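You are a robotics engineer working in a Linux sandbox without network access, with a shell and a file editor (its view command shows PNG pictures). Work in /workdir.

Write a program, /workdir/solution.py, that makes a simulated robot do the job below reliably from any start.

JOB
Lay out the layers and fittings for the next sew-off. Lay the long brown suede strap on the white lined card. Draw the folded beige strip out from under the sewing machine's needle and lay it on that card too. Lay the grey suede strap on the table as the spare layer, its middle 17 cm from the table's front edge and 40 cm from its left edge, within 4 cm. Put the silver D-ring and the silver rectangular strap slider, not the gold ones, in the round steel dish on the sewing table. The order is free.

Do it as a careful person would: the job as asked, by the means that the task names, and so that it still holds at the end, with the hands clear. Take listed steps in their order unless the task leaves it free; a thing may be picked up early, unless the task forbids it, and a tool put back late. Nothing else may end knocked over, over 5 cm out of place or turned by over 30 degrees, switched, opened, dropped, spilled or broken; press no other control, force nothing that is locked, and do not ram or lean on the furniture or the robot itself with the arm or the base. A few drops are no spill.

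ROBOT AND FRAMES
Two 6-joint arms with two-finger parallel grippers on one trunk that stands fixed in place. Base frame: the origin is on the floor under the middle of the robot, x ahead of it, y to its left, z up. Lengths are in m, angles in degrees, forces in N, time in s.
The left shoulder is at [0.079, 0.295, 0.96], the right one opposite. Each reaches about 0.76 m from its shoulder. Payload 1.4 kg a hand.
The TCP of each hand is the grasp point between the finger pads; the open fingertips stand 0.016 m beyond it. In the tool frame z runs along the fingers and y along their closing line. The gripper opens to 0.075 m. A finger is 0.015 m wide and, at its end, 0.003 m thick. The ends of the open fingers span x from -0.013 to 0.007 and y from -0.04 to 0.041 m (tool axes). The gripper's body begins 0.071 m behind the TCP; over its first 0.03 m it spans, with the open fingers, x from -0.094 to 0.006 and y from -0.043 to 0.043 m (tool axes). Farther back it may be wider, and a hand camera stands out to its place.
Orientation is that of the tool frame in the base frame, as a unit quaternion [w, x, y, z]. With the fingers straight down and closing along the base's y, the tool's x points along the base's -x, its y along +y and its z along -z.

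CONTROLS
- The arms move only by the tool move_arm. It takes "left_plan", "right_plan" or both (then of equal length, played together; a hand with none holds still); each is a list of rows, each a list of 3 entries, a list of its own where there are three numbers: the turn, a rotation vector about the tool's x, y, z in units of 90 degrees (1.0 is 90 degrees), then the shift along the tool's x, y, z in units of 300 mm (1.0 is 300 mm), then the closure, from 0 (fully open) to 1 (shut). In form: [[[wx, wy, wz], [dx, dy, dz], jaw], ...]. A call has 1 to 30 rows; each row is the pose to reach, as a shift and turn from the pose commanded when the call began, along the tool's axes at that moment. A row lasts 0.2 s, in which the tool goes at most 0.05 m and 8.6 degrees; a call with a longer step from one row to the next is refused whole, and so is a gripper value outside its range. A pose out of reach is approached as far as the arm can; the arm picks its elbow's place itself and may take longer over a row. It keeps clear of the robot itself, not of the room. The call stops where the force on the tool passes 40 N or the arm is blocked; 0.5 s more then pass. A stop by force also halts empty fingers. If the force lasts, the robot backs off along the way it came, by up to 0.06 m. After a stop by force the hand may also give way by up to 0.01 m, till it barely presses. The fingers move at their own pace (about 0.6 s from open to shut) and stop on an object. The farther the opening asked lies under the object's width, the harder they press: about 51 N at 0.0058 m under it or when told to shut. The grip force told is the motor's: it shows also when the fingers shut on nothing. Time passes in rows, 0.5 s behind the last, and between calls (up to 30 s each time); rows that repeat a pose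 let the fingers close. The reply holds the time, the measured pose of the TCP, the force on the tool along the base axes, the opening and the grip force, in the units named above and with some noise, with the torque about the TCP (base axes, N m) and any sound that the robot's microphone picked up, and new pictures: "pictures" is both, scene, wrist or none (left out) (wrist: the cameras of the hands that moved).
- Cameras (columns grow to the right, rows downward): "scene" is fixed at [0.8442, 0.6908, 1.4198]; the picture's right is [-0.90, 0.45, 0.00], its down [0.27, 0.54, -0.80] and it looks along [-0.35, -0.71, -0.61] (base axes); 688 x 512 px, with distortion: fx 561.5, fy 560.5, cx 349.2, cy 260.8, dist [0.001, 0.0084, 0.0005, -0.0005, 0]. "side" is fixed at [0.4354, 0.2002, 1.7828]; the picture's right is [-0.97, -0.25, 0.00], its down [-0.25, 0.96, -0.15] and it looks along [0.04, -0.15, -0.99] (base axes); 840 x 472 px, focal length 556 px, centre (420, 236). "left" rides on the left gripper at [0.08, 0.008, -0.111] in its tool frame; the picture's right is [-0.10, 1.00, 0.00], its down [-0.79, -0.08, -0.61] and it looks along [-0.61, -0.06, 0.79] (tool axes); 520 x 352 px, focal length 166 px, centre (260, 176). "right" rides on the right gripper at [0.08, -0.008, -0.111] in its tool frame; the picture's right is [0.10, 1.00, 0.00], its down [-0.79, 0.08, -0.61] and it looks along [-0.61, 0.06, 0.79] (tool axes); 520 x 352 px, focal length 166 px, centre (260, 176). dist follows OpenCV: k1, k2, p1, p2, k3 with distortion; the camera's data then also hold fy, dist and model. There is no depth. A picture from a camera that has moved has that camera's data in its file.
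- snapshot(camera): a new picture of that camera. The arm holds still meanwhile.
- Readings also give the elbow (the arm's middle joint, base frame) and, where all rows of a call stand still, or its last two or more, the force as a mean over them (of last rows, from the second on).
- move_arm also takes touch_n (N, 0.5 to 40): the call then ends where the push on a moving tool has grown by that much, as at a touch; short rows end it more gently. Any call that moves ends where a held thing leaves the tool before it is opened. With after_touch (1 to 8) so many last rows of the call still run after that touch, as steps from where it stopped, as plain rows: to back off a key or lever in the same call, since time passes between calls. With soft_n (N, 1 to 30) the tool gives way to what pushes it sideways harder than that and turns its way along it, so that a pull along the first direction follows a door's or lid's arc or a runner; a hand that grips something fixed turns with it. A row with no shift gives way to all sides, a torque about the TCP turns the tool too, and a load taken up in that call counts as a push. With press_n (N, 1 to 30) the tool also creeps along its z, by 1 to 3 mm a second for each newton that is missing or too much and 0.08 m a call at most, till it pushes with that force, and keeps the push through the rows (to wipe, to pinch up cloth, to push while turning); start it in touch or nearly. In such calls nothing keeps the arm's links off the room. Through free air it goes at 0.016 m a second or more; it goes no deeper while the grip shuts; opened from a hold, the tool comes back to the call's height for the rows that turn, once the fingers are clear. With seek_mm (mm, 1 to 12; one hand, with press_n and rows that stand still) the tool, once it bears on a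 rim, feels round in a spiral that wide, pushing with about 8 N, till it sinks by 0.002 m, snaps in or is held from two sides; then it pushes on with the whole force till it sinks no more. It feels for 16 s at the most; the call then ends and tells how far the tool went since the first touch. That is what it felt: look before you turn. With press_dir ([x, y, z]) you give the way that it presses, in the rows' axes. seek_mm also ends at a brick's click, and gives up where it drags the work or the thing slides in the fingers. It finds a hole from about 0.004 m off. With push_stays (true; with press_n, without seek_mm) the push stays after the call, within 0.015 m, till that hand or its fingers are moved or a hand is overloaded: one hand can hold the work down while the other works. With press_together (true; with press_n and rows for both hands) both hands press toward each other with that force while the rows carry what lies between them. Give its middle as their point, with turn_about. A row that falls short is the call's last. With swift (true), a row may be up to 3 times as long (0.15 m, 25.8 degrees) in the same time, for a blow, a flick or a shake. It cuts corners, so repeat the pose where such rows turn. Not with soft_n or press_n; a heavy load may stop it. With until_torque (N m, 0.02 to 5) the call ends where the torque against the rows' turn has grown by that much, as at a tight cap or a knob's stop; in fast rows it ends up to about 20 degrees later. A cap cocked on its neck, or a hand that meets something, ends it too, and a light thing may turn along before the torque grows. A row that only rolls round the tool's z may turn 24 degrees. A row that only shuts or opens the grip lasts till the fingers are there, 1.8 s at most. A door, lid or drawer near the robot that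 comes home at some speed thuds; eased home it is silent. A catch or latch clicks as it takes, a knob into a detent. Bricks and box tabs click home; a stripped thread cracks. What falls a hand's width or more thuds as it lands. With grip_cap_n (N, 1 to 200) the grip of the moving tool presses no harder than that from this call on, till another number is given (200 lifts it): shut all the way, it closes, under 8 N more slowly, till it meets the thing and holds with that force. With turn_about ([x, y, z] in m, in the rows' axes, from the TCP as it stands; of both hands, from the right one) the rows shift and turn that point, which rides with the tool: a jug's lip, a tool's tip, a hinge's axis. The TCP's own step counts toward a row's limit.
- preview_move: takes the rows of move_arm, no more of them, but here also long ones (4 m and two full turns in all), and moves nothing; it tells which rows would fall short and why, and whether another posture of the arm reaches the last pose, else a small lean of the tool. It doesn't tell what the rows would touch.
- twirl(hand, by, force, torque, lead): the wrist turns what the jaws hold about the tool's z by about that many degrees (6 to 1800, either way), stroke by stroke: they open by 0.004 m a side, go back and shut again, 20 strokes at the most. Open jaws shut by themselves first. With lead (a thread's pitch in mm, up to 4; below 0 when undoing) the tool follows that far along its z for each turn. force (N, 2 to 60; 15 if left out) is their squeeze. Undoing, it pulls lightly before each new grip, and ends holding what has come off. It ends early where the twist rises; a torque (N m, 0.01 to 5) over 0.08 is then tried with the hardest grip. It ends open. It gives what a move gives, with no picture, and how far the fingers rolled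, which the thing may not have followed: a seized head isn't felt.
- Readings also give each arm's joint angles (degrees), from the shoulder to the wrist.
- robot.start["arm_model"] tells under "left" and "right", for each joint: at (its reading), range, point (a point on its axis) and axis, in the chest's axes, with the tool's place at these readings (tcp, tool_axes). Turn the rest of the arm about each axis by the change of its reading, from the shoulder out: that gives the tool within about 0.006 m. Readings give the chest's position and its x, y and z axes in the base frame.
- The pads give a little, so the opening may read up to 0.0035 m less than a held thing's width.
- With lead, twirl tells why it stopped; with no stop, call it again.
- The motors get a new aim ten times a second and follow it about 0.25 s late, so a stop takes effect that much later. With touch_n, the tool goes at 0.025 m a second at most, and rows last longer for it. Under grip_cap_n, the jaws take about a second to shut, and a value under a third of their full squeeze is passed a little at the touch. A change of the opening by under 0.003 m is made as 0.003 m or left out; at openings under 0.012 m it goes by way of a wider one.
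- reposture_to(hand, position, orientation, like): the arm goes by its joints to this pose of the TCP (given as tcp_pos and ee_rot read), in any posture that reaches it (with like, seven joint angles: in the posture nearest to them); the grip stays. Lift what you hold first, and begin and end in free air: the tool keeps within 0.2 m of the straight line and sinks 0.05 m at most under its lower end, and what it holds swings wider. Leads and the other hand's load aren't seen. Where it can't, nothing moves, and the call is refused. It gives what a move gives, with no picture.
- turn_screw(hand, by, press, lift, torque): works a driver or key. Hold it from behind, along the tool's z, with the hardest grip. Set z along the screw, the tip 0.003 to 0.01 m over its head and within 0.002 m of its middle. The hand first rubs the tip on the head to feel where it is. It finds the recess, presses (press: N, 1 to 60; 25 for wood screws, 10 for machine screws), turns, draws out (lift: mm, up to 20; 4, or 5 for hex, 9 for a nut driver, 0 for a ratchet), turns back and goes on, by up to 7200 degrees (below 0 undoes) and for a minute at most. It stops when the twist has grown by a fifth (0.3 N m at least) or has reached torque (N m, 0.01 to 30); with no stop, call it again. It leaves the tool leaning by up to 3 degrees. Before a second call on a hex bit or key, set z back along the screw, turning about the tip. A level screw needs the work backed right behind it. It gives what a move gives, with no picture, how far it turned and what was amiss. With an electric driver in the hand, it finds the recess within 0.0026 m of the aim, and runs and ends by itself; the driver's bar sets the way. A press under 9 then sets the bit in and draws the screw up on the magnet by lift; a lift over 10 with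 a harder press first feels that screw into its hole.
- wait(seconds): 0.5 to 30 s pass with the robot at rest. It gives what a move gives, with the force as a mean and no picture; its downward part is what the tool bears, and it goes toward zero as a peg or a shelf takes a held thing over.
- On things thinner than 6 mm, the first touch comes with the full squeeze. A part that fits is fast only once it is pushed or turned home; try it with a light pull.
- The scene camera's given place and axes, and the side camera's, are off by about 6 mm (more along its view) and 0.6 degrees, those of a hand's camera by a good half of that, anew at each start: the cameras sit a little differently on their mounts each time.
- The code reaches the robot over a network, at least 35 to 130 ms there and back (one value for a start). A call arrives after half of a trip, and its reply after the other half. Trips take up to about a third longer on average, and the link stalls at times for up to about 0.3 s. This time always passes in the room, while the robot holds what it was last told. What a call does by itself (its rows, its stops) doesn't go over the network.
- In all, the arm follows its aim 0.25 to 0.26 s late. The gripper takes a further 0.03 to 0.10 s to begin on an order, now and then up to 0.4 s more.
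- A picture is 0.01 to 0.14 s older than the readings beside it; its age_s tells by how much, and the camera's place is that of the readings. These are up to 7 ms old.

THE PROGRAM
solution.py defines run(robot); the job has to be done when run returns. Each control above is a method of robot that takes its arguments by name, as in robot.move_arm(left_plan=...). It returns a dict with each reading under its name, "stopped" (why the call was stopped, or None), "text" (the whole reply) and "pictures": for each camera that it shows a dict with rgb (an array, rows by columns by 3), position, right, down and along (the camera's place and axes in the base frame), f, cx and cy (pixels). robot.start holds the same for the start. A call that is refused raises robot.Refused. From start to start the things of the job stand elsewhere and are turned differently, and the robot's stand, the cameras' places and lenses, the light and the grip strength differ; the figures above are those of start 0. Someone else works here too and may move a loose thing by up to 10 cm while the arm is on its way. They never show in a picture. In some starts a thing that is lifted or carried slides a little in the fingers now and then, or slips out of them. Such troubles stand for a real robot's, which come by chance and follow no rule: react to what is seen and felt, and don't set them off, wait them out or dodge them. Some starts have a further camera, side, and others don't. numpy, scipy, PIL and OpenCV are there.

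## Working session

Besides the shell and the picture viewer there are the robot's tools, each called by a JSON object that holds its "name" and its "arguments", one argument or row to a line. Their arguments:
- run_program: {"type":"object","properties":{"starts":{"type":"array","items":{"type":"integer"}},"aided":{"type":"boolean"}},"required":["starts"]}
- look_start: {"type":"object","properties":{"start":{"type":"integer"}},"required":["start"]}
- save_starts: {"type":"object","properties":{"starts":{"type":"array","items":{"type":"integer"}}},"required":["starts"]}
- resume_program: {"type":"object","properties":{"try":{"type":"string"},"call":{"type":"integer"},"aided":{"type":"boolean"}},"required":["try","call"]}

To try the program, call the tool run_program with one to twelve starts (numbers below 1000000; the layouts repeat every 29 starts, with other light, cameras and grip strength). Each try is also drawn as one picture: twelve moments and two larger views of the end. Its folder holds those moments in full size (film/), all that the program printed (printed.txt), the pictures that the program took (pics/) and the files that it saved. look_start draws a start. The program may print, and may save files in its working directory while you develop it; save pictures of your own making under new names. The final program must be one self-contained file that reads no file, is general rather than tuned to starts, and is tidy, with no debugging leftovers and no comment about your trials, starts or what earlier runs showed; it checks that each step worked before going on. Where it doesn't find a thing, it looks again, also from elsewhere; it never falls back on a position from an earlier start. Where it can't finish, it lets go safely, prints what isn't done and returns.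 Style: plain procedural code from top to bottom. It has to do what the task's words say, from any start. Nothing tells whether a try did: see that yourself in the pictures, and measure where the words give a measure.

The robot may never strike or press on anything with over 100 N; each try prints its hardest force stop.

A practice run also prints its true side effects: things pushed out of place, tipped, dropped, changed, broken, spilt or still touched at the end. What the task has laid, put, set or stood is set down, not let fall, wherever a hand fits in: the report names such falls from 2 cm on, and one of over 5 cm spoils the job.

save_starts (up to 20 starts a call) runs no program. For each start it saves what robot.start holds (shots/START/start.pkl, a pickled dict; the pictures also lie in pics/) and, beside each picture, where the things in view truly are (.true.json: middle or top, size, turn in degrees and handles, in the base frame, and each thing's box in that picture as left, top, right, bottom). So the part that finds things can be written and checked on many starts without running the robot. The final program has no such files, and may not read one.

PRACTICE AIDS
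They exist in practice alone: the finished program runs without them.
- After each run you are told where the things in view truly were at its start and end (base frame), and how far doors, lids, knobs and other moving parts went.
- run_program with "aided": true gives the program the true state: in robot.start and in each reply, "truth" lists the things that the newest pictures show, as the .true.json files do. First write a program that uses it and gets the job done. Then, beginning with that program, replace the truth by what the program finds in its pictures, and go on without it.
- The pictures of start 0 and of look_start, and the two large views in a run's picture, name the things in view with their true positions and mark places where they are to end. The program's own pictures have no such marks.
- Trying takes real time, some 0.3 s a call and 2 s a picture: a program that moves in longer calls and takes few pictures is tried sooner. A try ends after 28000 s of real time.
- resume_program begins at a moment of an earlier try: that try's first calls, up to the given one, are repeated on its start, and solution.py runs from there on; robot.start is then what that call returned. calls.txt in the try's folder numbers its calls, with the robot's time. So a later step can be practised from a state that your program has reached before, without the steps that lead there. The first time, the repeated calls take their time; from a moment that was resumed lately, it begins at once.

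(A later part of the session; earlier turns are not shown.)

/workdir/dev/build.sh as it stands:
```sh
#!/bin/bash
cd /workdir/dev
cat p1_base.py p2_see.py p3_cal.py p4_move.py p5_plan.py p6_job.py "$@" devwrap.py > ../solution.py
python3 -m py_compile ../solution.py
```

```bash
cd /workdir/dev; cat p3_cal.py p4_move.py
```

```text
# ---------------------------------------------------------------- the table, and the errors of arms and cameras

def find_table(world, pictures):
    """The table's rough place: the rectangle of its size that holds most of its colour and least floor."""
    step, best = 0.01, (-np.inf, None)
    cells = tuple(int(side / step) for side in TABLE_SIZE)
    for yaw in np.arange(-80, 81, 2.5) * DEG:
        evidence = 0
        for picture in pictures:
            view = top_view(world, picture, np.array([0, 0, yaw]), (-0.1, -1.5), (1.6, 1.5), step, TABLE_Z)
            sharpness = np.minimum(1, 0.003 / pixel_size(view["camera"], view["points"]))
            floor = (view["colours"][..., 0] < -0.3) & (view["colours"][..., 1] > 0.1)
            evidence = evidence + (is_bare(view["colours"]) - 0.6 * floor - 0.02) * view["seen"] * sharpness
        sums = cv2.boxFilter(evidence, -1, cells, anchor=(0, cells[1] - 1), normalize=False, borderType=cv2.BORDER_CONSTANT)
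        cell = np.unravel_index(sums[:, :80].argmax(), sums[:, :80].shape)
        if sums[cell] > best[0]:
            best = sums[cell], np.append(view["points"][cell][:2], yaw)
    return best[1]


def outline(name):
    """Spots along a sheet's edges, or the table's front and left edge, and the inward normals there."""
    if name == TABLE:
        corners, spacing = np.array([[0.6, 0], [0, 0], [0, -1.2]]), 0.025
    else:
        corners, spacing = np.array(SIZE[name]) / 2 * [[1, 1], [-1, 1], [-1, -1], [1, -1], [1, 1]], 0.008
    spots, normals = [], []
    for start, end in zip(corners, corners[1:]):
        length = np.linalg.norm(end - start)
        along = (end - start) / length
        for distance in np.arange(0.8 * spacing, length - spacing / 2, spacing):
            spots.append(start + distance * along)
            normals.append([-along[1], along[0]])
    return np.array(spots), np.array(normals)


def sight_edges(world, picture, name, place, search):
    """The pixels at which a thing's edges show, within so many pixels of where they are expected."""
    camera, (spots, normals) = camera_of(world, picture), outline(name)
    pixels, inner, beside = (project(camera, at_height(to_base(place, spots + nudge), TABLE_Z + TOP[name]))
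                             for nudge in (0, 0.001 * normals, 0.001 * normals[:, ::-1]))
    across = (beside - pixels)[:, ::-1] * [1, -1]
    across *= (np.sign((across * (inner - pixels)).sum(1)) / (np.linalg.norm(across, axis=1) + 1e-9))[:, None]
    offsets = np.arange(-search - 2, search + 2.1, 0.5)
    colours, seen = sample_at(picture, pixels[:, None] + offsets[:, None] * across[:, None])
    wanted = COLOUR[name] * COLOUR_WEIGHT
    step = (colours[:, 8:] - colours[:, :-8]) * COLOUR_WEIGHT / np.linalg.norm(wanted)
    share = step @ wanted / np.linalg.norm(wanted)
    good = seen[:, 8:] & seen[:, :-8] & (share > 0.45) & (np.linalg.norm(step, axis=-1) < 1.2 * share)
    good &= is_bare(colours[:, 8:]) if name == TABLE else is_bare(colours[:, :-8]) & (share < 1.6)
    slope = (colours[:, 5:-3] - colours[:, 3:-5]) * COLOUR_WEIGHT @ wanted * good
    peak = np.clip(slope.argmax(1), 1, slope.shape[1] - 2)
    before, top, after = (slope[np.arange(len(peak)), peak + k] for k in (-1, 0, 1))
    offset = offsets[4 + peak] + np.clip(0.25 * (before - after) / np.minimum(before - 2 * top + after, -1e-9), -0.25, 0.25)
    found = (before > 0) & (top > 0) & (after > 0)
    return {"name": name, "spots": spots[found], "across": across[found], "pixels": (pixels + offset[:, None] * across)[found]}


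def adjust(world, pictures, sightings, tolerance):
    """Fit the errors of arms and cameras, and the places of table and sheets, to the sighted edges."""
    unknowns = [(world[name], np.array([1.0, 1.0, 3.0])) for name in (TABLE, CARD, BROWN, GREY) if name in world]
    free = 3 * len(unknowns)
    for arm in world["arms"].values():
        unknowns += [(arm["joint error"], np.full(6, 0.05)), (arm["shift"], np.full(3, 0.025))]
    unknowns += [(error, np.repeat([0.01, 0.008], 3)) for error in world["camera errors"].values()]
    spread = np.concatenate([scale for _, scale in unknowns])

    def misses(values):
        for (target, _), part in zip(unknowns, np.split(values, np.cumsum([len(scale) for _, scale in unknowns]))):
            target[:] = part
        parts = []
        for picture, edges in zip(pictures, sightings):
            camera = camera_of(world, picture)
            for edge in edges:
                points = at_height(to_base(world[edge["name"]], edge["spots"]), TABLE_Z + TOP[edge["name"]])
                parts.append(((project(camera, points) - edge["pixels"]) * edge["across"]).sum(1))
        return np.concatenate(parts)

    values = np.concatenate([target for target, _ in unknowns])
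    prior = np.diag(1 / spread ** 2)
    for scale in tolerance * np.array([4, 2, 1, 1]):
        miss = misses(values)
        jacobian = np.array([misses(values + nudge) - miss for nudge in 1e-6 * np.eye(len(values))]) / 1e-6
        weight = 0.15 / (1 + (miss / scale) ** 2)
        pull = prior[:, free:] @ values[free:]
        values = values - np.linalg.solve(jacobian * weight @ jacobian.T + prior, jacobian @ (weight * miss) + pull)
    misses(values)
    say("miss", np.median(np.abs(misses(values))).round(2)) if tolerance < 1 else 0


def measure_mount(arm, pictures):
    """How far the hand camera sits from its given place, from where the open fingertips show."""
    brightest = np.max([np.exp(picture["colours"][..., 0]) for picture in pictures], 0)
    camera = dict(pictures[0])
    rows, targets = [0.2 * np.eye(3)], [np.zeros(3)]
    for corner in TIP_CORNERS:
        low = project(camera, corner).astype(int) - 14
        window = cv2.resize(brightest[low[1]:low[1] + 29, low[0]:low[0] + 29], None, fx=4, fy=4, interpolation=cv2.INTER_CUBIC)
        _, labels = cv2.connectedComponents((window < 0.55 * np.median(window[:20])).astype(np.uint8))
        row, column = np.nonzero(labels == labels[-1, window[-1].argmin()])
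        if row.min() > 4:
            pixel = low + (np.array([column[row < row.min() + 6].mean(), row.min()]) + 0.5) / 4 - 0.5
            ray = camera["axes"] @ np.append((pixel - camera["centre"]) / camera["f"], 1)
            rows.append(np.eye(3) - np.outer(ray, ray) / (ray @ ray))
            targets.append(rows[-1] @ (corner - camera["position"]))
    arm["mount error"] = np.linalg.lstsq(np.vstack(rows), np.concatenate(targets), rcond=None)[0]


def note_best(world, name, finds, within):
    """Note the place on which most of these finds of a thing agree, from the best of them."""
    finds = [found for found in finds if found]

    def support(found):
        return found["score"] + sum(other["score"] - 0.4 for other in finds if np.linalg.norm(other["place"][:2] - found["place"][:2]) < within)

    if finds:
        world[name] = max(finds, key=support)["place"].copy()


def calibrate(world, pictures):
    """Learn the errors of arms and cameras from pictures of the table's edges, the card and the straps."""
    for hand in HANDS:
        measure_mount(world["arms"][hand], [picture for picture in pictures if picture["name"] == hand])
    found = [{name: find_sheet(world, picture, name) for name in (CARD, BROWN, GREY)} for picture in pictures]
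    for name in (CARD, BROWN, GREY):
        note_best(world, name, [finds[name] for finds in found if finds[name]["score"] > 0.4], 0.05)
    sightings = []
    for picture, finds in zip(pictures, found):
        sightings.append([sight_edges(world, picture, TABLE, world[TABLE], 22)])
        for name, find in finds.items():
            if find["score"] > 0.4 and np.linalg.norm(find["place"][:2] - world[name][:2]) < 0.09:
                place = np.append(find["place"][:2], world[name][2] + wrap(find["place"][2] - world[name][2], np.pi))
                sightings[-1].append(sight_edges(world, picture, name, place, 6))
    adjust(world, pictures, sightings, 3.0)
    for search in (7, 3):
        sightings = [[sight_edges(world, picture, name, world[name], search) for name in (TABLE, CARD, BROWN, GREY) if name in world]
                     for picture in pictures]
        adjust(world, pictures, sightings, search / 5)


# ---------------------------------------------------------------- planning poses and paths

def room_around(world, centres, radii):
    """The least distance of each pose's balls from the table, the shelf, the dish and the machine."""
    eased = centres + 0.015 * UP * (radii < 0.016)[:, None]
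    distances = [np.maximum(eased[..., 2] - TABLE_Z, -inside_table(world[TABLE], centres)),
                 box_distance(centres - SHELF[0], SHELF[1])]
    if DISH in world:
        radius = np.linalg.norm(centres[..., :2] - world[DISH][:2], axis=-1)
        distances.append(np.hypot(radius - DISH_RADIUS + 0.002, np.maximum(centres[..., 2] - TABLE_Z - DISH_HEIGHT, 0)))
    if MACHINE in world:
        local = at_height(to_local(world[MACHINE], centres), 0)
        for (low, high), heights in zip(MACHINE_BOXES, (eased, centres, centres, centres)):
            distances.append(box_distance(local + heights * UP - (low + high) / 2, (high - low) / 2))
    else:
        distances.append(np.maximum(0.3 - to_local(world[TABLE], centres)[..., 0], centres[..., 2] - 1.15))
    return (np.min(distances, 0) - radii).min(-1)


def pose_costs(world, hand, tips, tools, gap=FULL_GAP, margin=0.013):
    """How awkward each pose is: near the joints' limits or near something; infinite if it can't be taken."""
    arm = world["arms"][hand]
    joints, reached = inverse(arm, tips, tools)
    centres, radii = body_spheres(arm, joints, gap)
    own = np.linalg.norm(centres[:, :-14, None] - centres[:, None, -6:], axis=-1) - radii[:-14, None] - radii[-6:]
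    room = np.minimum(room_around(world, centres, radii), own.min((1, 2)))
    slack = np.minimum(joints - arm["range"][:, 0], arm["range"][:, 1] - joints) - np.radians([0, 0, 15, 0, 10, 0])
    costs = 100 * np.maximum(margin - room, 0) + np.maximum(1 - slack / (15 * DEG), 0).sum(1)
    return np.where(reached & (room > 0.003), costs, np.inf)


def grid_of(*values):
    return [axis.ravel() for axis in np.meshgrid(*values, indexing="ij")]


def plan_look(world, hand, spot, distance, heading, tilt):
    """Cost and pose for seeing a spot ahead of the fingertips, as near to this heading and tilt as can be."""
    swings, tilts = grid_of(np.arange(-120, 121, 15) * DEG, np.arange(-20, 51, 10) * DEG)
    tools = hand_axes(heading + swings, tilts)
    tips = spot - tools @ (CAMERA + distance * np.array([-0.29, 0, 0.957]) - TIP)
    costs = pose_costs(world, hand, tips, tools, margin=0.035) + np.abs(swings) + 2 * np.abs(tilts - tilt)
    best = costs.argmin()
    return costs[best], tips[best], tools[best]


def plan_path(world, hand, goal, height):
    """Rows of joints on the way to the goal: straight and at this height, but bent up and back round what is in the way."""
    arm, start, share = world["arms"][hand], joints_of(world, hand), np.linspace(0, 1, 41)[:, None]
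    joints = start + share * (goal - start)
    tcps, tools = forward(arm, joints)[:2]
    swept, foot = tcps + tools @ TIP, arm["point"][0, :2]
    tips = swept[0] + share * (swept[-1] - swept[0])
    radius = np.linalg.norm(tips[:, :2] - foot, axis=1, keepdims=True)
    tips[:, :2] = foot + (tips[:, :2] - foot) * np.maximum(1, min(radius[0, 0], radius[-1, 0], 0.33) / radius)
    tips[:, 2] = np.maximum(tips[:, 2], TABLE_Z + height)
    centres, radii = body_spheres(arm, joints, gap_of(world, hand), world["load"])
    margin = np.minimum(0.016, np.min(room_around(world, centres[[0, -1]], radii) - 0.001 + 0.1 * np.c_[share, 1 - share], 1))
    amounts, detours = np.arange(0, 0.2, 0.005), []
    for way in (UP, np.append(-axes_of(world[TABLE])[0], 0.7)):
        clear = room_around(world, centres + (tips - swept)[:, None] + amounts[:, None, None, None] * way, radii) > margin
        needed = (amounts[clear.argmax(0)] - np.maximum(np.linalg.norm(tips[:, None] - tips, axis=-1) - 0.015, 0)).max(1)
        if clear.any(0).all():
            detours.append(needed[:, None] * way)
    if not detours:
        raise RuntimeError("there is no clear path for the %s hand" % hand)
    detour = min(detours, key=lambda shifts: np.abs(shifts * [2, 2, 1]).max())
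    say("  detour", detour[np.abs(detour).sum(1).argmax()].round(3)) if np.abs(detour).max() > 0.04 else 0
    return np.vstack([start, inverse(arm, tips + detour, tools, joints)[0], goal])


# ---------------------------------------------------------------- moving

def tip_pose(arm, joints):
    """Where the fingertips truly are at these joint readings, and the tool's axes."""
    (tcp,), (tool,) = forward(arm, joints)[:2]
    return tcp + tool @ TIP, tool


def pose_of(world, hand):
    return tip_pose(world["arms"][hand], joints_of(world, hand))


def send(world, hand, rows, **options):
    """Play rows on one hand; tells whether it got through all of them."""
    reading = world["reading"] = world["robot"].move_arm(**{hand + "_plan": rows}, **options)
    fell_short = "out of reach" in reading["text"]
    if fell_short or reading["stopped"]:
        say("SHORT", [line for line in reading["text"].split("\n") if "out of reach" in line])
        world["command"][hand] = read_pose(world, hand)
    if reading["stopped"]:
        raise RuntimeError("the %s hand was stopped (%s)" % (hand, reading["stopped"]))
    return not fell_short


def follow(world, hand, tcps, tools, step):
    """Lead the arm's command through these read poses, easing in and out, by so much a row at most.

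    Tells whether it got through.
    """
    tcps, tools = np.vstack([world["command"][hand][0], *tcps]), np.array([world["command"][hand][1], *tools])
    turns = np.linalg.norm(turn_vector(tools[1:] @ tools[:-1].transpose(0, 2, 1)), axis=1)
    lengths = np.maximum(np.linalg.norm(np.diff(tcps, axis=0), axis=1) / step, turns / min(8 * DEG, 6 * step))
    progress = np.append(0, np.cumsum(lengths + 1e-6))
    stops = np.linspace(0, progress[-1], int(np.ceil(progress[-1] / 19)) + 1)
    for first, last in zip(stops, stops[1:]):
        phases = np.linspace(0, np.pi, int(np.ceil((last - first) * np.pi / 2)) + 1)[1:]
        marks = np.minimum(first + (last - first) * (1 - np.cos(phases)) / 2, last)
        places = np.transpose([np.interp(marks, progress, column) for column in tcps.T])
        axes = Slerp(progress, Rotation.from_matrix(tools))(marks).as_matrix()
        tcp, tool = world["command"][hand]
        spins, shifts = turn_vector(tool.T @ axes) / (90 * DEG), (places - tcp) @ tool / 0.3
        if not send(world, hand, [[spin, shift, world["jaw"][hand]] for spin, shift in zip(spins.tolist(), shifts.tolist())]):
            return False
        world["command"][hand] = places[-1], axes[-1]
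    return True


def joints_for(world, hand, tip, tool):
    (joints,), _ = inverse(world["arms"][hand], tip, tool)
    if np.linalg.norm(tip_pose(world["arms"][hand], joints)[0] - tip) > 0.01:
        raise RuntimeError("the %s hand can't reach its pose" % hand)
    return joints


def slide(world, hand, tip, tool, step=0.015):
    """Command a straight move to a pose, which ends any pressing."""
    follow(world, hand, *forward(world["arms"][hand], joints_for(world, hand, tip, tool), False)[:2], step)


def nudge(world, hand, tip, tool):
    """Add to the command what the soft joints fall short of a pose by."""
    joints = [joints_of(world, hand), joints_for(world, hand, tip, tool)]
    (tcp, wanted_tcp), (axes, wanted_axes) = forward(world["arms"][hand], joints, False)[:2]
    command = world["command"][hand]
    follow(world, hand, [command[0] + wanted_tcp - tcp], [wanted_axes @ axes.T @ command[1]], 0.015)


def settle(world, hand, tip, tool, within):
    for _ in range(4):
        now, axes = pose_of(world, hand)
        if np.linalg.norm(tip - now) < within and np.linalg.norm(turn_vector(tool @ axes.T)) < 8 * within:
            return
        nudge(world, hand, tip, tool)
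    if np.linalg.norm(tip - pose_of(world, hand)[0]) > within + 0.01:
        raise RuntimeError("the %s hand doesn't get to its pose" % hand)


def go_to(world, hand, joints, height, step):
    for _ in range(3):
        if follow(world, hand, *forward(world["arms"][hand], plan_path(world, hand, joints, height), False)[:2], step):
            return


def travel(world, hand, tip, tool, height=0.05, within=0.02):
    """Go to a pose by a clear path, with the other arm out of the way."""
    other, joints = HANDS[hand == "left"], joints_for(world, hand, tip, tool)
    if not world["parked"][other]:
        park(world, other)
    world["parked"][hand] = False
    go_to(world, hand, joints, height, 0.025 if world["load"] else 0.045)
    settle(world, hand, *tip_pose(world["arms"][hand], joints), within)


def park(world, hand):
    """Fold the arm away to its own side, well above the table."""
    go_to(world, hand, PARKED, 0.06, 0.048)
    world["parked"][hand] = True


def park_both(world):
    for hand in HANDS:
        if not world["parked"][hand]:
            attempt(park, world, hand)


def set_gap(world, hand, gap, squeeze=FULL_SQUEEZE):
    """Open or shut the fingers."""
    jaw = float(np.clip(1 - gap / FULL_GAP, 0, 1))
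    if jaw != world["jaw"][hand]:
        world["jaw"][hand] = jaw
        send(world, hand, [[[0, 0, 0], [0, 0, 0], jaw]] * 2, grip_cap_n=squeeze)


def gap_of(world, hand):
    return world["reading"][hand + "_finger_gap"]


def touch_down(world, hand, tip, tool, leeway):
    """Sink to a pose in small steps till the hand stops following, at most so far below the pose."""
    stalls, height = 0, pose_of(world, hand)[0][2] - tip[2]
    while height > -leeway and stalls < (1 if height < 0.002 else 2 if height < 0.008 else 4):
        nudge(world, hand, tip + (height - 0.005) * UP, tool)
        before, height = height, pose_of(world, hand)[0][2] - tip[2]
        stalls = stalls + 1 if before - height < 0.0012 else 0
    say("touch", (pose_of(world, hand)[0] - tip).round(4), stalls)
    return height


def ease_up(world, hand, tool, rise):
    """Stop pressing, and make sure that the hand has risen this little."""
    tip = pose_of(world, hand)[0] + rise * UP
    slide(world, hand, tip, tool)
    for _ in range(4):
        if pose_of(world, hand)[0][2] < tip[2] - 0.002:
            nudge(world, hand, tip, tool)


def back_off(world, hand, distance):
    """Draw the hand back along its fingers, or straight up where the arm can't do that."""
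    tip, tool = pose_of(world, hand)
    for away in (tip - distance * tool[:, 2], tip + distance * UP, tip + distance / 3 * UP):
        if np.isfinite(pose_costs(world, hand, away[None], tool[None], gap_of(world, hand))[0]):
            return slide(world, hand, away, tool)


def wait(world, seconds):
    world["reading"] = world["robot"].wait(seconds=seconds)


def take_picture(world, camera):
    """A new picture; a hand is first given time to stop swinging."""
    if camera in HANDS:
        wait(world, 1.0)
    return develop(world, camera, world["robot"].snapshot(camera=camera)["pictures"][camera])
```

```bash
cd /workdir/dev; cat p5_plan.py p6_job.py
```

```text
# ---------------------------------------------------------------- choosing how to pinch and where to lay

def things_besides(world, name):
    return [other for other in SIZE if other != name and other in world]


def free_room(world, name, middles, yaw):
    """How far a thing would lie from other things and from the table's edge, with its middle at each spot."""
    grid = np.stack(np.meshgrid(np.linspace(-0.5, 0.5, 9), [-0.5, 0, 0.5]), -1).reshape(-1, 1, 2)
    points = middles + to_base(np.array([0, 0, yaw]), grid * SIZE[name])
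    distances = [footprint_distance(world, other, points) for other in things_besides(world, name)]
    return np.min([inside_table(world[TABLE], points), *distances], (0, 1))


def goal_of(world, name):
    """Where a thing is to lie: its place, the height there, and how much its direction matters."""
    table = world[TABLE]
    if name in FITTINGS:
        place = np.append(world[DISH][:2] + (0.022 if name == RING else -0.022) * axes_of(table)[1], 0)
        return {"place": place, "z": TABLE_Z + DISH_FLOOR, "aligned": 0}
    if name == GREY:
        shifts = np.transpose(grid_of(*[np.arange(-3, 4) * 0.006] * 2))
        middles = to_base(table, SPARE_SPOT + shifts)
        merits = np.minimum(free_room(world, GREY, middles, table[2]), 0.012) - 0.5 * np.linalg.norm(shifts, axis=1)
        return {"place": np.append(middles[merits.argmax()], table[2]), "z": TABLE_Z, "aligned": 1}
    side = np.copysign(1, to_local(world[CARD], world[BROWN])[1]) if BROWN in world else 1
    place = np.append(to_base(world[CARD], (0, side * (0.017 if name == BROWN else -0.019))), world[CARD][2])
    return {"place": place, "z": TABLE_Z + TOP[CARD], "aligned": 4}


def choice(choices, costs):
    return {key: values[costs.argmin()] for key, values in dict(choices, cost=costs).items()}


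def pinch_choices(world, hand, name):
    """Ways to pinch a thing that lies on the table: a fitting by its sides, a layer across its width."""
    place, fitting = world[name], name in FITTINGS
    if fitting:
        turns, skews, offsets, tilts = grid_of(np.arange(4) * 90 * DEG, np.arange(-30, 31, 15) * DEG, [0.0], TILTS)
    else:
        turns, skews, offsets, tilts = grid_of([0, np.pi], np.arange(-15, 16, 15) * DEG, np.arange(-2, 3) * 0.02, TILTS)
    tools = hand_axes(place[2] + turns + skews, tilts)
    tips = at_height(to_base(place, np.c_[offsets, 0 * offsets]), TABLE_Z)
    widths = np.abs(np.c_[np.sin(turns + skews), np.cos(turns + skews)]) @ (SIZE[name] if fitting else (0.015, SIZE[name][1]))
    gaps = np.minimum(widths + 0.022, FULL_GAP)
    costs = pose_costs(world, hand, tips, tools, gaps.mean()) + 2.5 * np.abs(skews) + 20 * np.abs(offsets) + 2 * (tilts - 5 * DEG) ** 2
    swept = tips[:, :2] + (np.linspace(-0.5, 0.5, 9)[:, None] * (gaps + 0.006))[..., None] * tools[:, :2, 1]
    costs += 100 * np.maximum(0.008 - inside_table(world[TABLE], swept).min(0), 0)
    for other in things_besides(world, name):
        if other != DISH:
            costs += np.clip(0.016 - footprint_distance(world, other, swept).min(0), 0, 0.02) * (60 if other == CARD else 150)
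    return {"cost": costs, "tip": tips, "tool": tools, "tilt": tilts, "gap": gaps, "offset": offsets * np.cos(turns), "sag": 0 * gaps}


def draw_path(world, tips, headings, tilts):
    """Poses for pinching the strip's end on the machine's bed and drawing it out toward the table's front."""
    back = np.append(-axes_of(world[MACHINE])[0], 0)
    return [(tips + drawn * back + lifted * UP, hand_axes(headings, tilts - righted * DEG))
            for drawn, lifted, righted in ((0, 0, 0), (0.035, 0.018, 0), (0.075, 0.02, 3), (0.15, 0.03, 14))]


def draw_choices(world, hand):
    """Ways to pinch the strip's end, with the fingers nearly level so that the hand clears the machine's head."""
    skews, tilts, depths = grid_of(np.arange(-40, 41, 5) * DEG, np.arange(54, 71, 2) * DEG, np.arange(4) * 0.003 + 0.004)
    tips, headings = at_height(to_base(world["strip end"], np.c_[depths, 0 * depths]), BED_Z + 0.005), world[MACHINE][2] + skews
    poses = draw_path(world, tips, headings, tilts)
    costs = 2.5 * np.abs(skews) + 150 * (0.013 - depths) + 2 * np.abs(tilts - 62 * DEG) + pose_costs(world, hand, *poses[0], 0.062)
    costs += 0.3 * sum(pose_costs(world, hand, *pose, 0.01) for pose in poses[1:])
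    return {"cost": costs, "tip": tips, "tool": poses[0][1], "tilt": tilts, "heading": headings, "gap": 0.062 + 0 * tilts,
            "offset": depths - 0.002 - SIZE[STRIP][0] / 2, "sag": 0.013 + 0 * tilts}


def lay_choices(world, hand, goal, offset=0.0, sag=0.0):
    """Ways to lay a thing that is held so far ahead of its middle and hangs so far below the fingertips."""
    turns, tilts, leans = grid_of(np.arange(0, 360, 15) * DEG, TILTS, np.array([-12, 0, 12]) * DEG)
    headings = goal["place"][2] + turns
    tools = hand_axes(headings, tilts, leans)
    tips = at_height(goal["place"][:2] + offset * np.c_[np.cos(headings), np.sin(headings)], goal["z"] + sag)
    costs = pose_costs(world, hand, tips, tools, 0.03) + 4 * np.abs(leans) + goal["aligned"] * np.abs(np.sin(turns))
    return {"cost": costs, "tip": tips, "tool": tools, "tilt": tilts, "heading": headings}


def plan_lay(world, hand, goal, pinch):
    """The best way to lay what this pinch holds, keeping it as level as it lay."""
    lays = lay_choices(world, hand, goal, pinch["offset"], pinch["sag"])
    swings = np.linalg.norm(turn_vector(lays["tool"] @ pose_of(world, hand)[1].T), axis=1)
    return choice(lays, lays["cost"] + 3 * np.abs(lays["tilt"] - pinch["tilt"]) + 0.1 * swings)


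def plan_pinch(world, name, hands=HANDS):
    """The best hand and pinch; one that can't go on to the thing's goal is taken only for want of another."""
    plans = []
    for hand in hands:
        drawn = name == STRIP and STRIP not in world
        pinches = draw_choices(world, hand) if drawn else pinch_choices(world, hand, name)
        lays = lay_choices(world, hand, goal_of(world, name), np.median(pinches["offset"]), pinches["sag"][0])
        onward = np.minimum((lays["cost"] + 3 * np.abs(lays["tilt"] - pinches["tilt"][:, None])).min(1), 8)
        plans.append(dict(choice(pinches, pinches["cost"] + onward), hand=hand))
    pinch = min(plans, key=lambda plan: plan["cost"] + 0.2 * world["parked"][plan["hand"]])
    say("pinch", name, pinch["hand"], "cost %.1f tilt %d offset %.3f" % (pinch["cost"], pinch["tilt"] / DEG, pinch["offset"]), pinch.get("heading"))
    if not np.isfinite(pinch["cost"]):
        raise RuntimeError("no hand can get at the %s" % name)
    return pinch


def plan_stopover(world, hand, name, pinch):
    """A way to lay a held thing on a free spot of the table, as near to both arms as can be."""
    middles = to_base(world[TABLE], np.transpose(grid_of(np.arange(0.06, 0.21, 0.02), np.arange(-1.3, -0.1, 0.03))))
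    middles = middles[free_room(world, name, middles, world[TABLE][2]) > 0.025]
    far = np.max([np.linalg.norm(middles - arm["point"][0, :2], axis=1) for arm in world["arms"].values()], 0)
    for middle in middles[far.argsort()[::3]]:
        lay = plan_lay(world, hand, {"place": np.append(middle, world[TABLE][2]), "z": TABLE_Z, "aligned": 4}, pinch)
        if lay["cost"] < 3:
            return lay
    raise RuntimeError("there is no free spot for the %s" % name)


# ---------------------------------------------------------------- keeping track of the things

def find(world, picture, name, near=None):
    """The thing's place and score in this picture, or None if it doesn't show clearly."""
    if name in FITTINGS:
        found = find_fittings(world, picture, near).get(name)
    else:
        found = find_dish(world, picture, near) if name == DISH else find_sheet(world, picture, name, near)
    say("  find", picture["name"], name, found and (found["place"].round(3), round(found["score"], 2))) if near is not None else 0
    return found if found and found["score"] > LEAST_SCORE[name] else None


def update(world, picture, name, near=None):
    """Note where a thing shows near a spot or its last place; tells whether it showed."""
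    near = world.get(name) if near is None else near
    found = picture and near is not None and find(world, picture, name, near)
    if found:
        world[name] = found["place"]
    return bool(found)


def by_dish(world, name, spot):
    return name in FITTINGS and DISH in world and footprint_distance(world, DISH, spot) < 0.05


def shows_in_dish(world, picture, name):
    """Whether this picture shows the fitting in the dish; notes its place if so."""
    found = update(world, picture, DISH) and find_in_dish(world, picture, name)
    say("  in dish", name, found and (found["place"].round(3), round(found["score"], 2)))
    if found and found["score"] > LEAST_SCORE_IN_DISH:
        world[name] = found["place"]
        return True
    return False


def look_at(world, spot, distance, heading, tilt=0.0, hands=HANDS):
    """A picture of a spot by the hand that gets there best, or None if none does."""
    plans = {hand: plan_look(world, hand, spot, distance, world[TABLE][2] + heading * DEG, tilt * DEG) for hand in hands}
    hand = min(plans, key=lambda key: plans[key][0] + 0.7 * world["parked"][key])
    cost, tip, tool = plans[hand]
    if not np.isfinite(cost) or not attempt(travel, world, hand, tip, tool):
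        return None
    set_gap(world, hand, FULL_GAP)
    return take_picture(world, hand)


def fixed_views(world):
    """Pictures of the fixed cameras, each taken when it is asked for, with the arms out of the way."""
    park_both(world)
    for camera in world["camera errors"]:
        yield take_picture(world, camera)


def views_of(world, spot, small=False, tilt=0):
    """Pictures of a spot, each taken when it is asked for: by the fixed cameras if they will do, then from three sides."""
    if not small:
        yield from fixed_views(world)
    for heading in (0, 50, -50):
        picture = look_at(world, spot, 0.22 if small else 0.28, heading, tilt)
        if picture:
            yield picture


def sight(world, picture, name, near):
    """Whether a picture shows the thing near this spot, on the table or in the dish; notes its place if so."""
    return by_dish(world, name, near) and shows_in_dish(world, picture, name) or update(world, picture, name, near)


def search(world, name):
    """Look for a thing all along the table's front; forget it if it isn't there."""
    spots = to_base(world[TABLE], [(0.17, -along) for along in np.arange(0.1, 1.4, 0.17)])
    last = world.pop(name, world[TABLE])
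    for count, spot in enumerate(sorted(spots, key=lambda spot: np.linalg.norm(spot - last[:2]))):
        picture = look_at(world, at_height(spot, TABLE_Z), 0.22 if name in FITTINGS else 0.28, (0, 50, -50)[count % 3])
        if sight(world, picture, name, spot):
            return
    raise RuntimeError("the %s can't be found" % name)


def look_for_strip_end(world):
    """Tells whether the strip lies on the machine, and notes where its near end is.

    Until the strip is moved, that also tells where the machine stands.
    """
    spots = to_base(world[TABLE], [(0.35, -along) for along in np.arange(0.3, 1.2, 0.2)])
    for spot in [world["strip end"][:2]] if "strip end" in world else spots:
        finds = [{"score": 0}]
        for picture in views_of(world, at_height(spot, BED_Z), tilt=20):
            finds.append(find_strip_end(world, [picture], spot))
            say("strip end", picture["name"], finds[-1]["place"], finds[-1]["score"], to_local(world[TABLE], finds[-1]["place"]))
            if finds[-1]["score"] > SURE_SCORE:
                break
        best = max(finds, key=lambda found: found["score"])
        if best["score"] > (SURE_SCORE if MACHINE in world and not world["strip moved"] else LEAST_SCORE[MACHINE]):
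            world["strip end"] = best["place"]
            if not world["strip moved"]:
                world[MACHINE] = best["place"]
            return True
    return MACHINE in world and not world["strip moved"]


def survey(world):
    """Find the table, look over its front half with both hands, calibrate, and find the things."""
    shots = world["reading"]["pictures"]
    for names in (["scene"], shots, shots):
        pictures = [develop(world, name, shots[name]) for name in names]
        world[TABLE] = find_table(world, pictures)
    note_best(world, DISH, [find(world, picture, DISH) for picture in pictures if picture["name"] not in HANDS], 0.05)
    for hand, inward in zip(HANDS, (-1, 1)):
        foot = to_local(world[TABLE], world["arms"][hand]["point"][0])
        for back, across, distance, heading, tilt in SURVEY:
            spot = at_height(to_base(world[TABLE], (back, foot[1] + inward * across)), TABLE_Z)
            pictures.append(look_at(world, spot, distance, heading * inward, tilt, [hand]))
    pictures = [picture for picture in (*pictures, *fixed_views(world)) if picture]
    calibrate(world, pictures)
    for name in (DISH, RING, SLIDER):
        note_best(world, name, [find(world, picture, name) for picture in pictures], 0.015)
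    world["offcuts"] = find_offcuts(world, pictures)
    found = find_strip_end(world, pictures)
    say("strip end", found["place"], found["score"], to_local(world[TABLE], found["place"]), {name: world[name].round(3) for name in SIZE if name in world})
    if found["score"] > LEAST_SCORE[MACHINE]:
        world[MACHINE] = world["strip end"] = found["place"]


def is_in_place(world, name):
    """Whether a thing, where it was last seen, lies as the job asks."""
    if name not in world or DESTINATION[name] not in world:
        return False
    local = to_local(world[DESTINATION[name]], world[name])
    if name == GREY:
        return np.linalg.norm(local - SPARE_SPOT) < 0.03
    return np.linalg.norm(local / (DISH_RADIUS - 0.015 if name in FITTINGS else (0.042, 0.034))) < 1


def inspect(world, names):
    """See where these things, which lay together when last seen, are now.

    Unless they show in their places, more views are taken, and the place in the midst of all is believed.
    """
    places = {name: [] for name in names if name in world}
    if not places:
        return
    for picture in views_of(world, at_height(world[list(places)[0]], TABLE_Z), names[0] in FITTINGS):
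        for name, seen in places.items():
            if sight(world, picture, name, world[name]):
                seen.insert(0, world[name])
                world[name] = min(seen, key=lambda place: np.linalg.norm((seen - place)[:, :2], axis=1).sum())
        if all(name == CARD or seen and is_in_place(world, name) for name, seen in places.items()):
            return
    for name, seen in places.items():
        if not seen and name != CARD:
            attempt(search, world, name)


# ---------------------------------------------------------------- moving the things

def grip(world, name, pinch):
    """Come down round the thing, shut the fingers and check that they hold it."""
    hand = pinch["hand"]
    slide(world, hand, pinch["tip"] + 0.014 * UP, pinch["tool"], 0.012)
    settle(world, hand, pinch["tip"] + 0.014 * UP, pinch["tool"], 0.004)
    if touch_down(world, hand, pinch["tip"], pinch["tool"], 0.009) > 0.01:
        raise RuntimeError("the fingers met something beside the %s" % name)
    set_gap(world, hand, 0, LOOP_SQUEEZE if name == STRIP else FULL_SQUEEZE)
    say("gap", gap_of(world, hand), world["reading"][hand + "_finger_force"], (pose_of(world, hand)[0] - pinch["tip"]).round(4))
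    if not holds(world, hand):
        raise RuntimeError("the fingers missed the %s" % name)
    ahead = np.append(pinch["tool"][[1, 0], 1] * [1, -1], 0) @ pinch["tool"]
    radius = 0.006 if name in FITTINGS else 0.015
    spread = np.linspace(-1, 1, 7) * (SIZE[name][0] / 2 - radius) - pinch["offset"]
    world["load"] = [np.append(TIP + along * ahead + (radius - pinch["sag"]) * UP @ pinch["tool"], radius) for along in spread]
    world["pinch"] = pinch


def holds(world, hand):
    return world["jaw"][hand] == 1 and gap_of(world, hand) > 0.001


def pick_up(world, name):
    """Bring a hand over the thing and look, till it lies where the pinch is planned; pinch and lift it."""
    for _ in range(5):
        pinch, planned = plan_pinch(world, name), world[name]
        hand = pinch["hand"]
        travel(world, hand, pinch["tip"] + 0.055 * UP, pinch["tool"], within=0.008)
        set_gap(world, hand, FULL_GAP)
        picture = take_picture(world, hand)
        for other in FITTINGS:
            if other != name and other in world and footprint_distance(world, other, planned) < 0.08 and not is_in_place(world, other):
                update(world, picture, other)
        if not update(world, picture, name):
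            inspect(world, [name])
        if name not in world or is_in_place(world, name):
            return
        if np.linalg.norm(world[name][:2] - planned[:2]) < 0.015:
            pinch = plan_pinch(world, name, [hand])
            travel(world, hand, pinch["tip"] + 0.04 * UP, pinch["tool"], 0.04)
            set_gap(world, hand, pinch["gap"])
            grip(world, name, pinch)
            return slide(world, hand, pinch["tip"] + 0.028 * UP, pinch["tool"])
    raise RuntimeError("the %s doesn't stay put" % name)


def draw_out(world):
    """Pinch the strip's near end and draw it out from under the needle."""
    pinch = plan_pinch(world, STRIP)
    hand, poses = pinch["hand"], draw_path(world, pinch["tip"], pinch["heading"], pinch["tilt"])
    travel(world, hand, *poses[2], 0.09, 0.006)
    set_gap(world, hand, pinch["gap"])
    world["strip moved"] = True
    grip(world, STRIP, pinch)
    for pose in poses[1:]:
        slide(world, hand, *pose, 0.008)


def check_destination(world, name, cameras):
    """Look whether the dish or the card is still where it was, with these cameras till one shows it."""
    if name != GREY:
        any(update(world, take_picture(world, camera), DESTINATION[name]) for camera in cameras)


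def hover(world, name, lay):
    """Carry the held thing low, but clear of the other layers, to just above where it is to be laid."""
    hanging = world["pinch"]["sag"] > 0
    height = 0.075 if hanging else 0.045 if name in FITTINGS else 0.03
    travel(world, world["pinch"]["hand"], lay["tip"] + height * UP, lay["tool"], 0.09 if hanging else 0.03, 0.008)


def carry(world, name):
    """Carry the held thing to its goal, or to a free spot if this hand can't get there; gives the way to lay it."""
    pinch, fixed = world["pinch"], list(world["camera errors"])[::-1]
    check_destination(world, name, fixed)
    for _ in range(4):
        goal = goal_of(world, name)
        lay = plan_lay(world, pinch["hand"], goal, pinch)
        say("lay cost %.1f tilt %d heading %d" % (lay["cost"], lay["tilt"] / DEG, lay["heading"] / DEG))
        if not np.isfinite(lay["cost"]):
            break
        hover(world, name, lay)
        check_destination(world, name, [pinch["hand"]] + fixed)
        if np.linalg.norm(goal_of(world, name)["place"][:2] - goal["place"][:2]) < 0.006:
            return lay
    return carry_aside(world, name)


def carry_aside(world, name):
    lay = plan_stopover(world, world["pinch"]["hand"], name, world["pinch"])
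    hover(world, name, lay)
    return lay


def set_down(world, name, lay):
    """Lower the held thing till it rests, and let go with the fingertips just clear, so that they drag nothing along."""
    hand, hanging = world["pinch"]["hand"], world["pinch"]["sag"] > 0
    touch_down(world, hand, lay["tip"], lay["tool"], 0.002 if hanging else 0.005)
    ease_up(world, hand, lay["tool"], 0.003 if hanging or name in FITTINGS else 0.007 + 0.03 * abs(lay["tool"][2, 1]))
    if not holds(world, hand):
        raise RuntimeError("the %s slipped out of the fingers" % name)
    say("release", gap_of(world, hand), (pose_of(world, hand)[0] - lay["tip"]).round(4))
    set_gap(world, hand, gap_of(world, hand) + 0.014 if name in FITTINGS else SIZE[name][1] + 0.01)
    note_dropped(world, name)
    back_off(world, hand, 0.07)


def note_dropped(world, name):
    """The held thing has left the hand; note where to look for it."""
    tip, tool = pose_of(world, world["pinch"]["hand"])
    heading = np.arctan2(-tool[0, 1], tool[1, 1])
    if name == STRIP and STRIP not in world and to_local(world[MACHINE], tip)[0] > -0.07:
        world["strip end"] = np.append(tip[:2], world[MACHINE][2])
    else:
        world[name] = np.append(to_base(np.append(tip[:2], heading), (-world["pinch"]["offset"], 0)), heading)
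    world["load"] = []


def transfer(world, name):
    """Move one thing to its goal, unless it turns out to lie there."""
    if DESTINATION[name] not in world:
        search(world, DESTINATION[name])
    if name == STRIP and name not in world and look_for_strip_end(world):
        draw_out(world)
    else:
        if name not in world:
            search(world, name)
        if not is_in_place(world, name):
            pick_up(world, name)
    if world["load"]:
        set_down(world, name, carry(world, name))


def put_aside(world, name):
    set_down(world, name, carry_aside(world, name))


def recover(world, name):
    """After a mishap, put down what is still held, or note where it fell, and draw the hand clear."""
    hand = world["pinch"]["hand"] if world["load"] else None
    wait(world, 1.5)
    if hand and holds(world, hand):
        attempt(put_aside, world, name)
    if world["load"] and holds(world, hand):
        tip, tool = pose_of(world, hand)
        attempt(set_down, world, name, {"tip": at_height(tip, TABLE_Z), "tool": tool})
    if world["load"]:
        note_dropped(world, name)
    for hand in HANDS:
        if not world["parked"][hand]:
            attempt(back_off, world, hand, 0.06)


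def attempt(action, world, *arguments):
    """Do a step; tells whether it went without a mishap."""
    try:
        action(world, *arguments)
    except (RuntimeError, world["robot"].Refused) as mishap:
        print("Mishap: %s." % mishap)
        return False
    return True


def lay_out(world):
    """Move each thing till it is seen in its place; then look all over once more, and mend what isn't right."""
    tries = dict.fromkeys(DESTINATION, 0)
    for _ in range(3):
        for name in DESTINATION:
            while not is_in_place(world, name) and tries[name] < 6:
                tries[name] += 1
                say("=====", name)
                if not attempt(transfer, world, name):
                    recover(world, name)
                inspect(world, [name, CARD] if DESTINATION[name] == CARD else [name])
        say("===== final")
        for names in ([STRIP, BROWN, CARD], [GREY], FITTINGS):
            inspect(world, names)
        if all(is_in_place(world, name) for name in DESTINATION):
            return


def run(robot):
    start = robot.start
    world = {"robot": robot, "reading": start, "arms": {hand: read_arm(start, hand) for hand in HANDS},
             "camera errors": {name: np.zeros(6) for name in start["pictures"] if name not in HANDS},
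             "jaw": dict.fromkeys(HANDS, 0.0), "parked": dict.fromkeys(HANDS, False), "load": [], "strip moved": False}
    world["command"] = {hand: read_pose(world, hand) for hand in HANDS}
    DEV["world"] = world
    if attempt(survey, world):
        attempt(lay_out, world)
    park_both(world)
    missing = [name for name in DESTINATION if not is_in_place(world, name)]
    print("Not done: %s." % ", ".join(missing) if missing else "All is laid out.")
```

```bash
cd /workdir/dev; ./build.sh; cat rep.py; ls ../runs
```

```text
# short report of a batch: python3 rep.py 011
import sys,glob,re
for run in sorted(glob.glob('/workdir/runs/'+sys.argv[1]+'*')):
    T=open(run+'/say.txt').read().replace('array','').replace('np.float64','')
    print('##',run[14:],re.findall(r'miss (\S+)',T),'touch z',[round(float(x.split()[2])*1000) for x in re.findall(r'touch \[(.*?)\]',T)],'rel',[round(float(x.split()[2])*1000) for x in re.findall(r'release \S+ \[(.*?)\]',T)],'gap',[round(float(x)*1000,1) for x in re.findall(r' gap (\S+)',T)])
    for l in T.split('\n'):
        if re.search('SHORT|STOP|Mishap|detour|Error|Not done',l): print('   ',re.sub(' +',' ',l)[:170])
003_start0
004_start1
004_start10
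004_start3
005_start0
006_start3
007_start9
008_start29
008_start32
009_start33
009_start35
009_start36
009_start39
009_start46
010_start46
011_start60
011_start62
011_start64
011_start65
011_start71
011_start75
012_start75
013_start75
```

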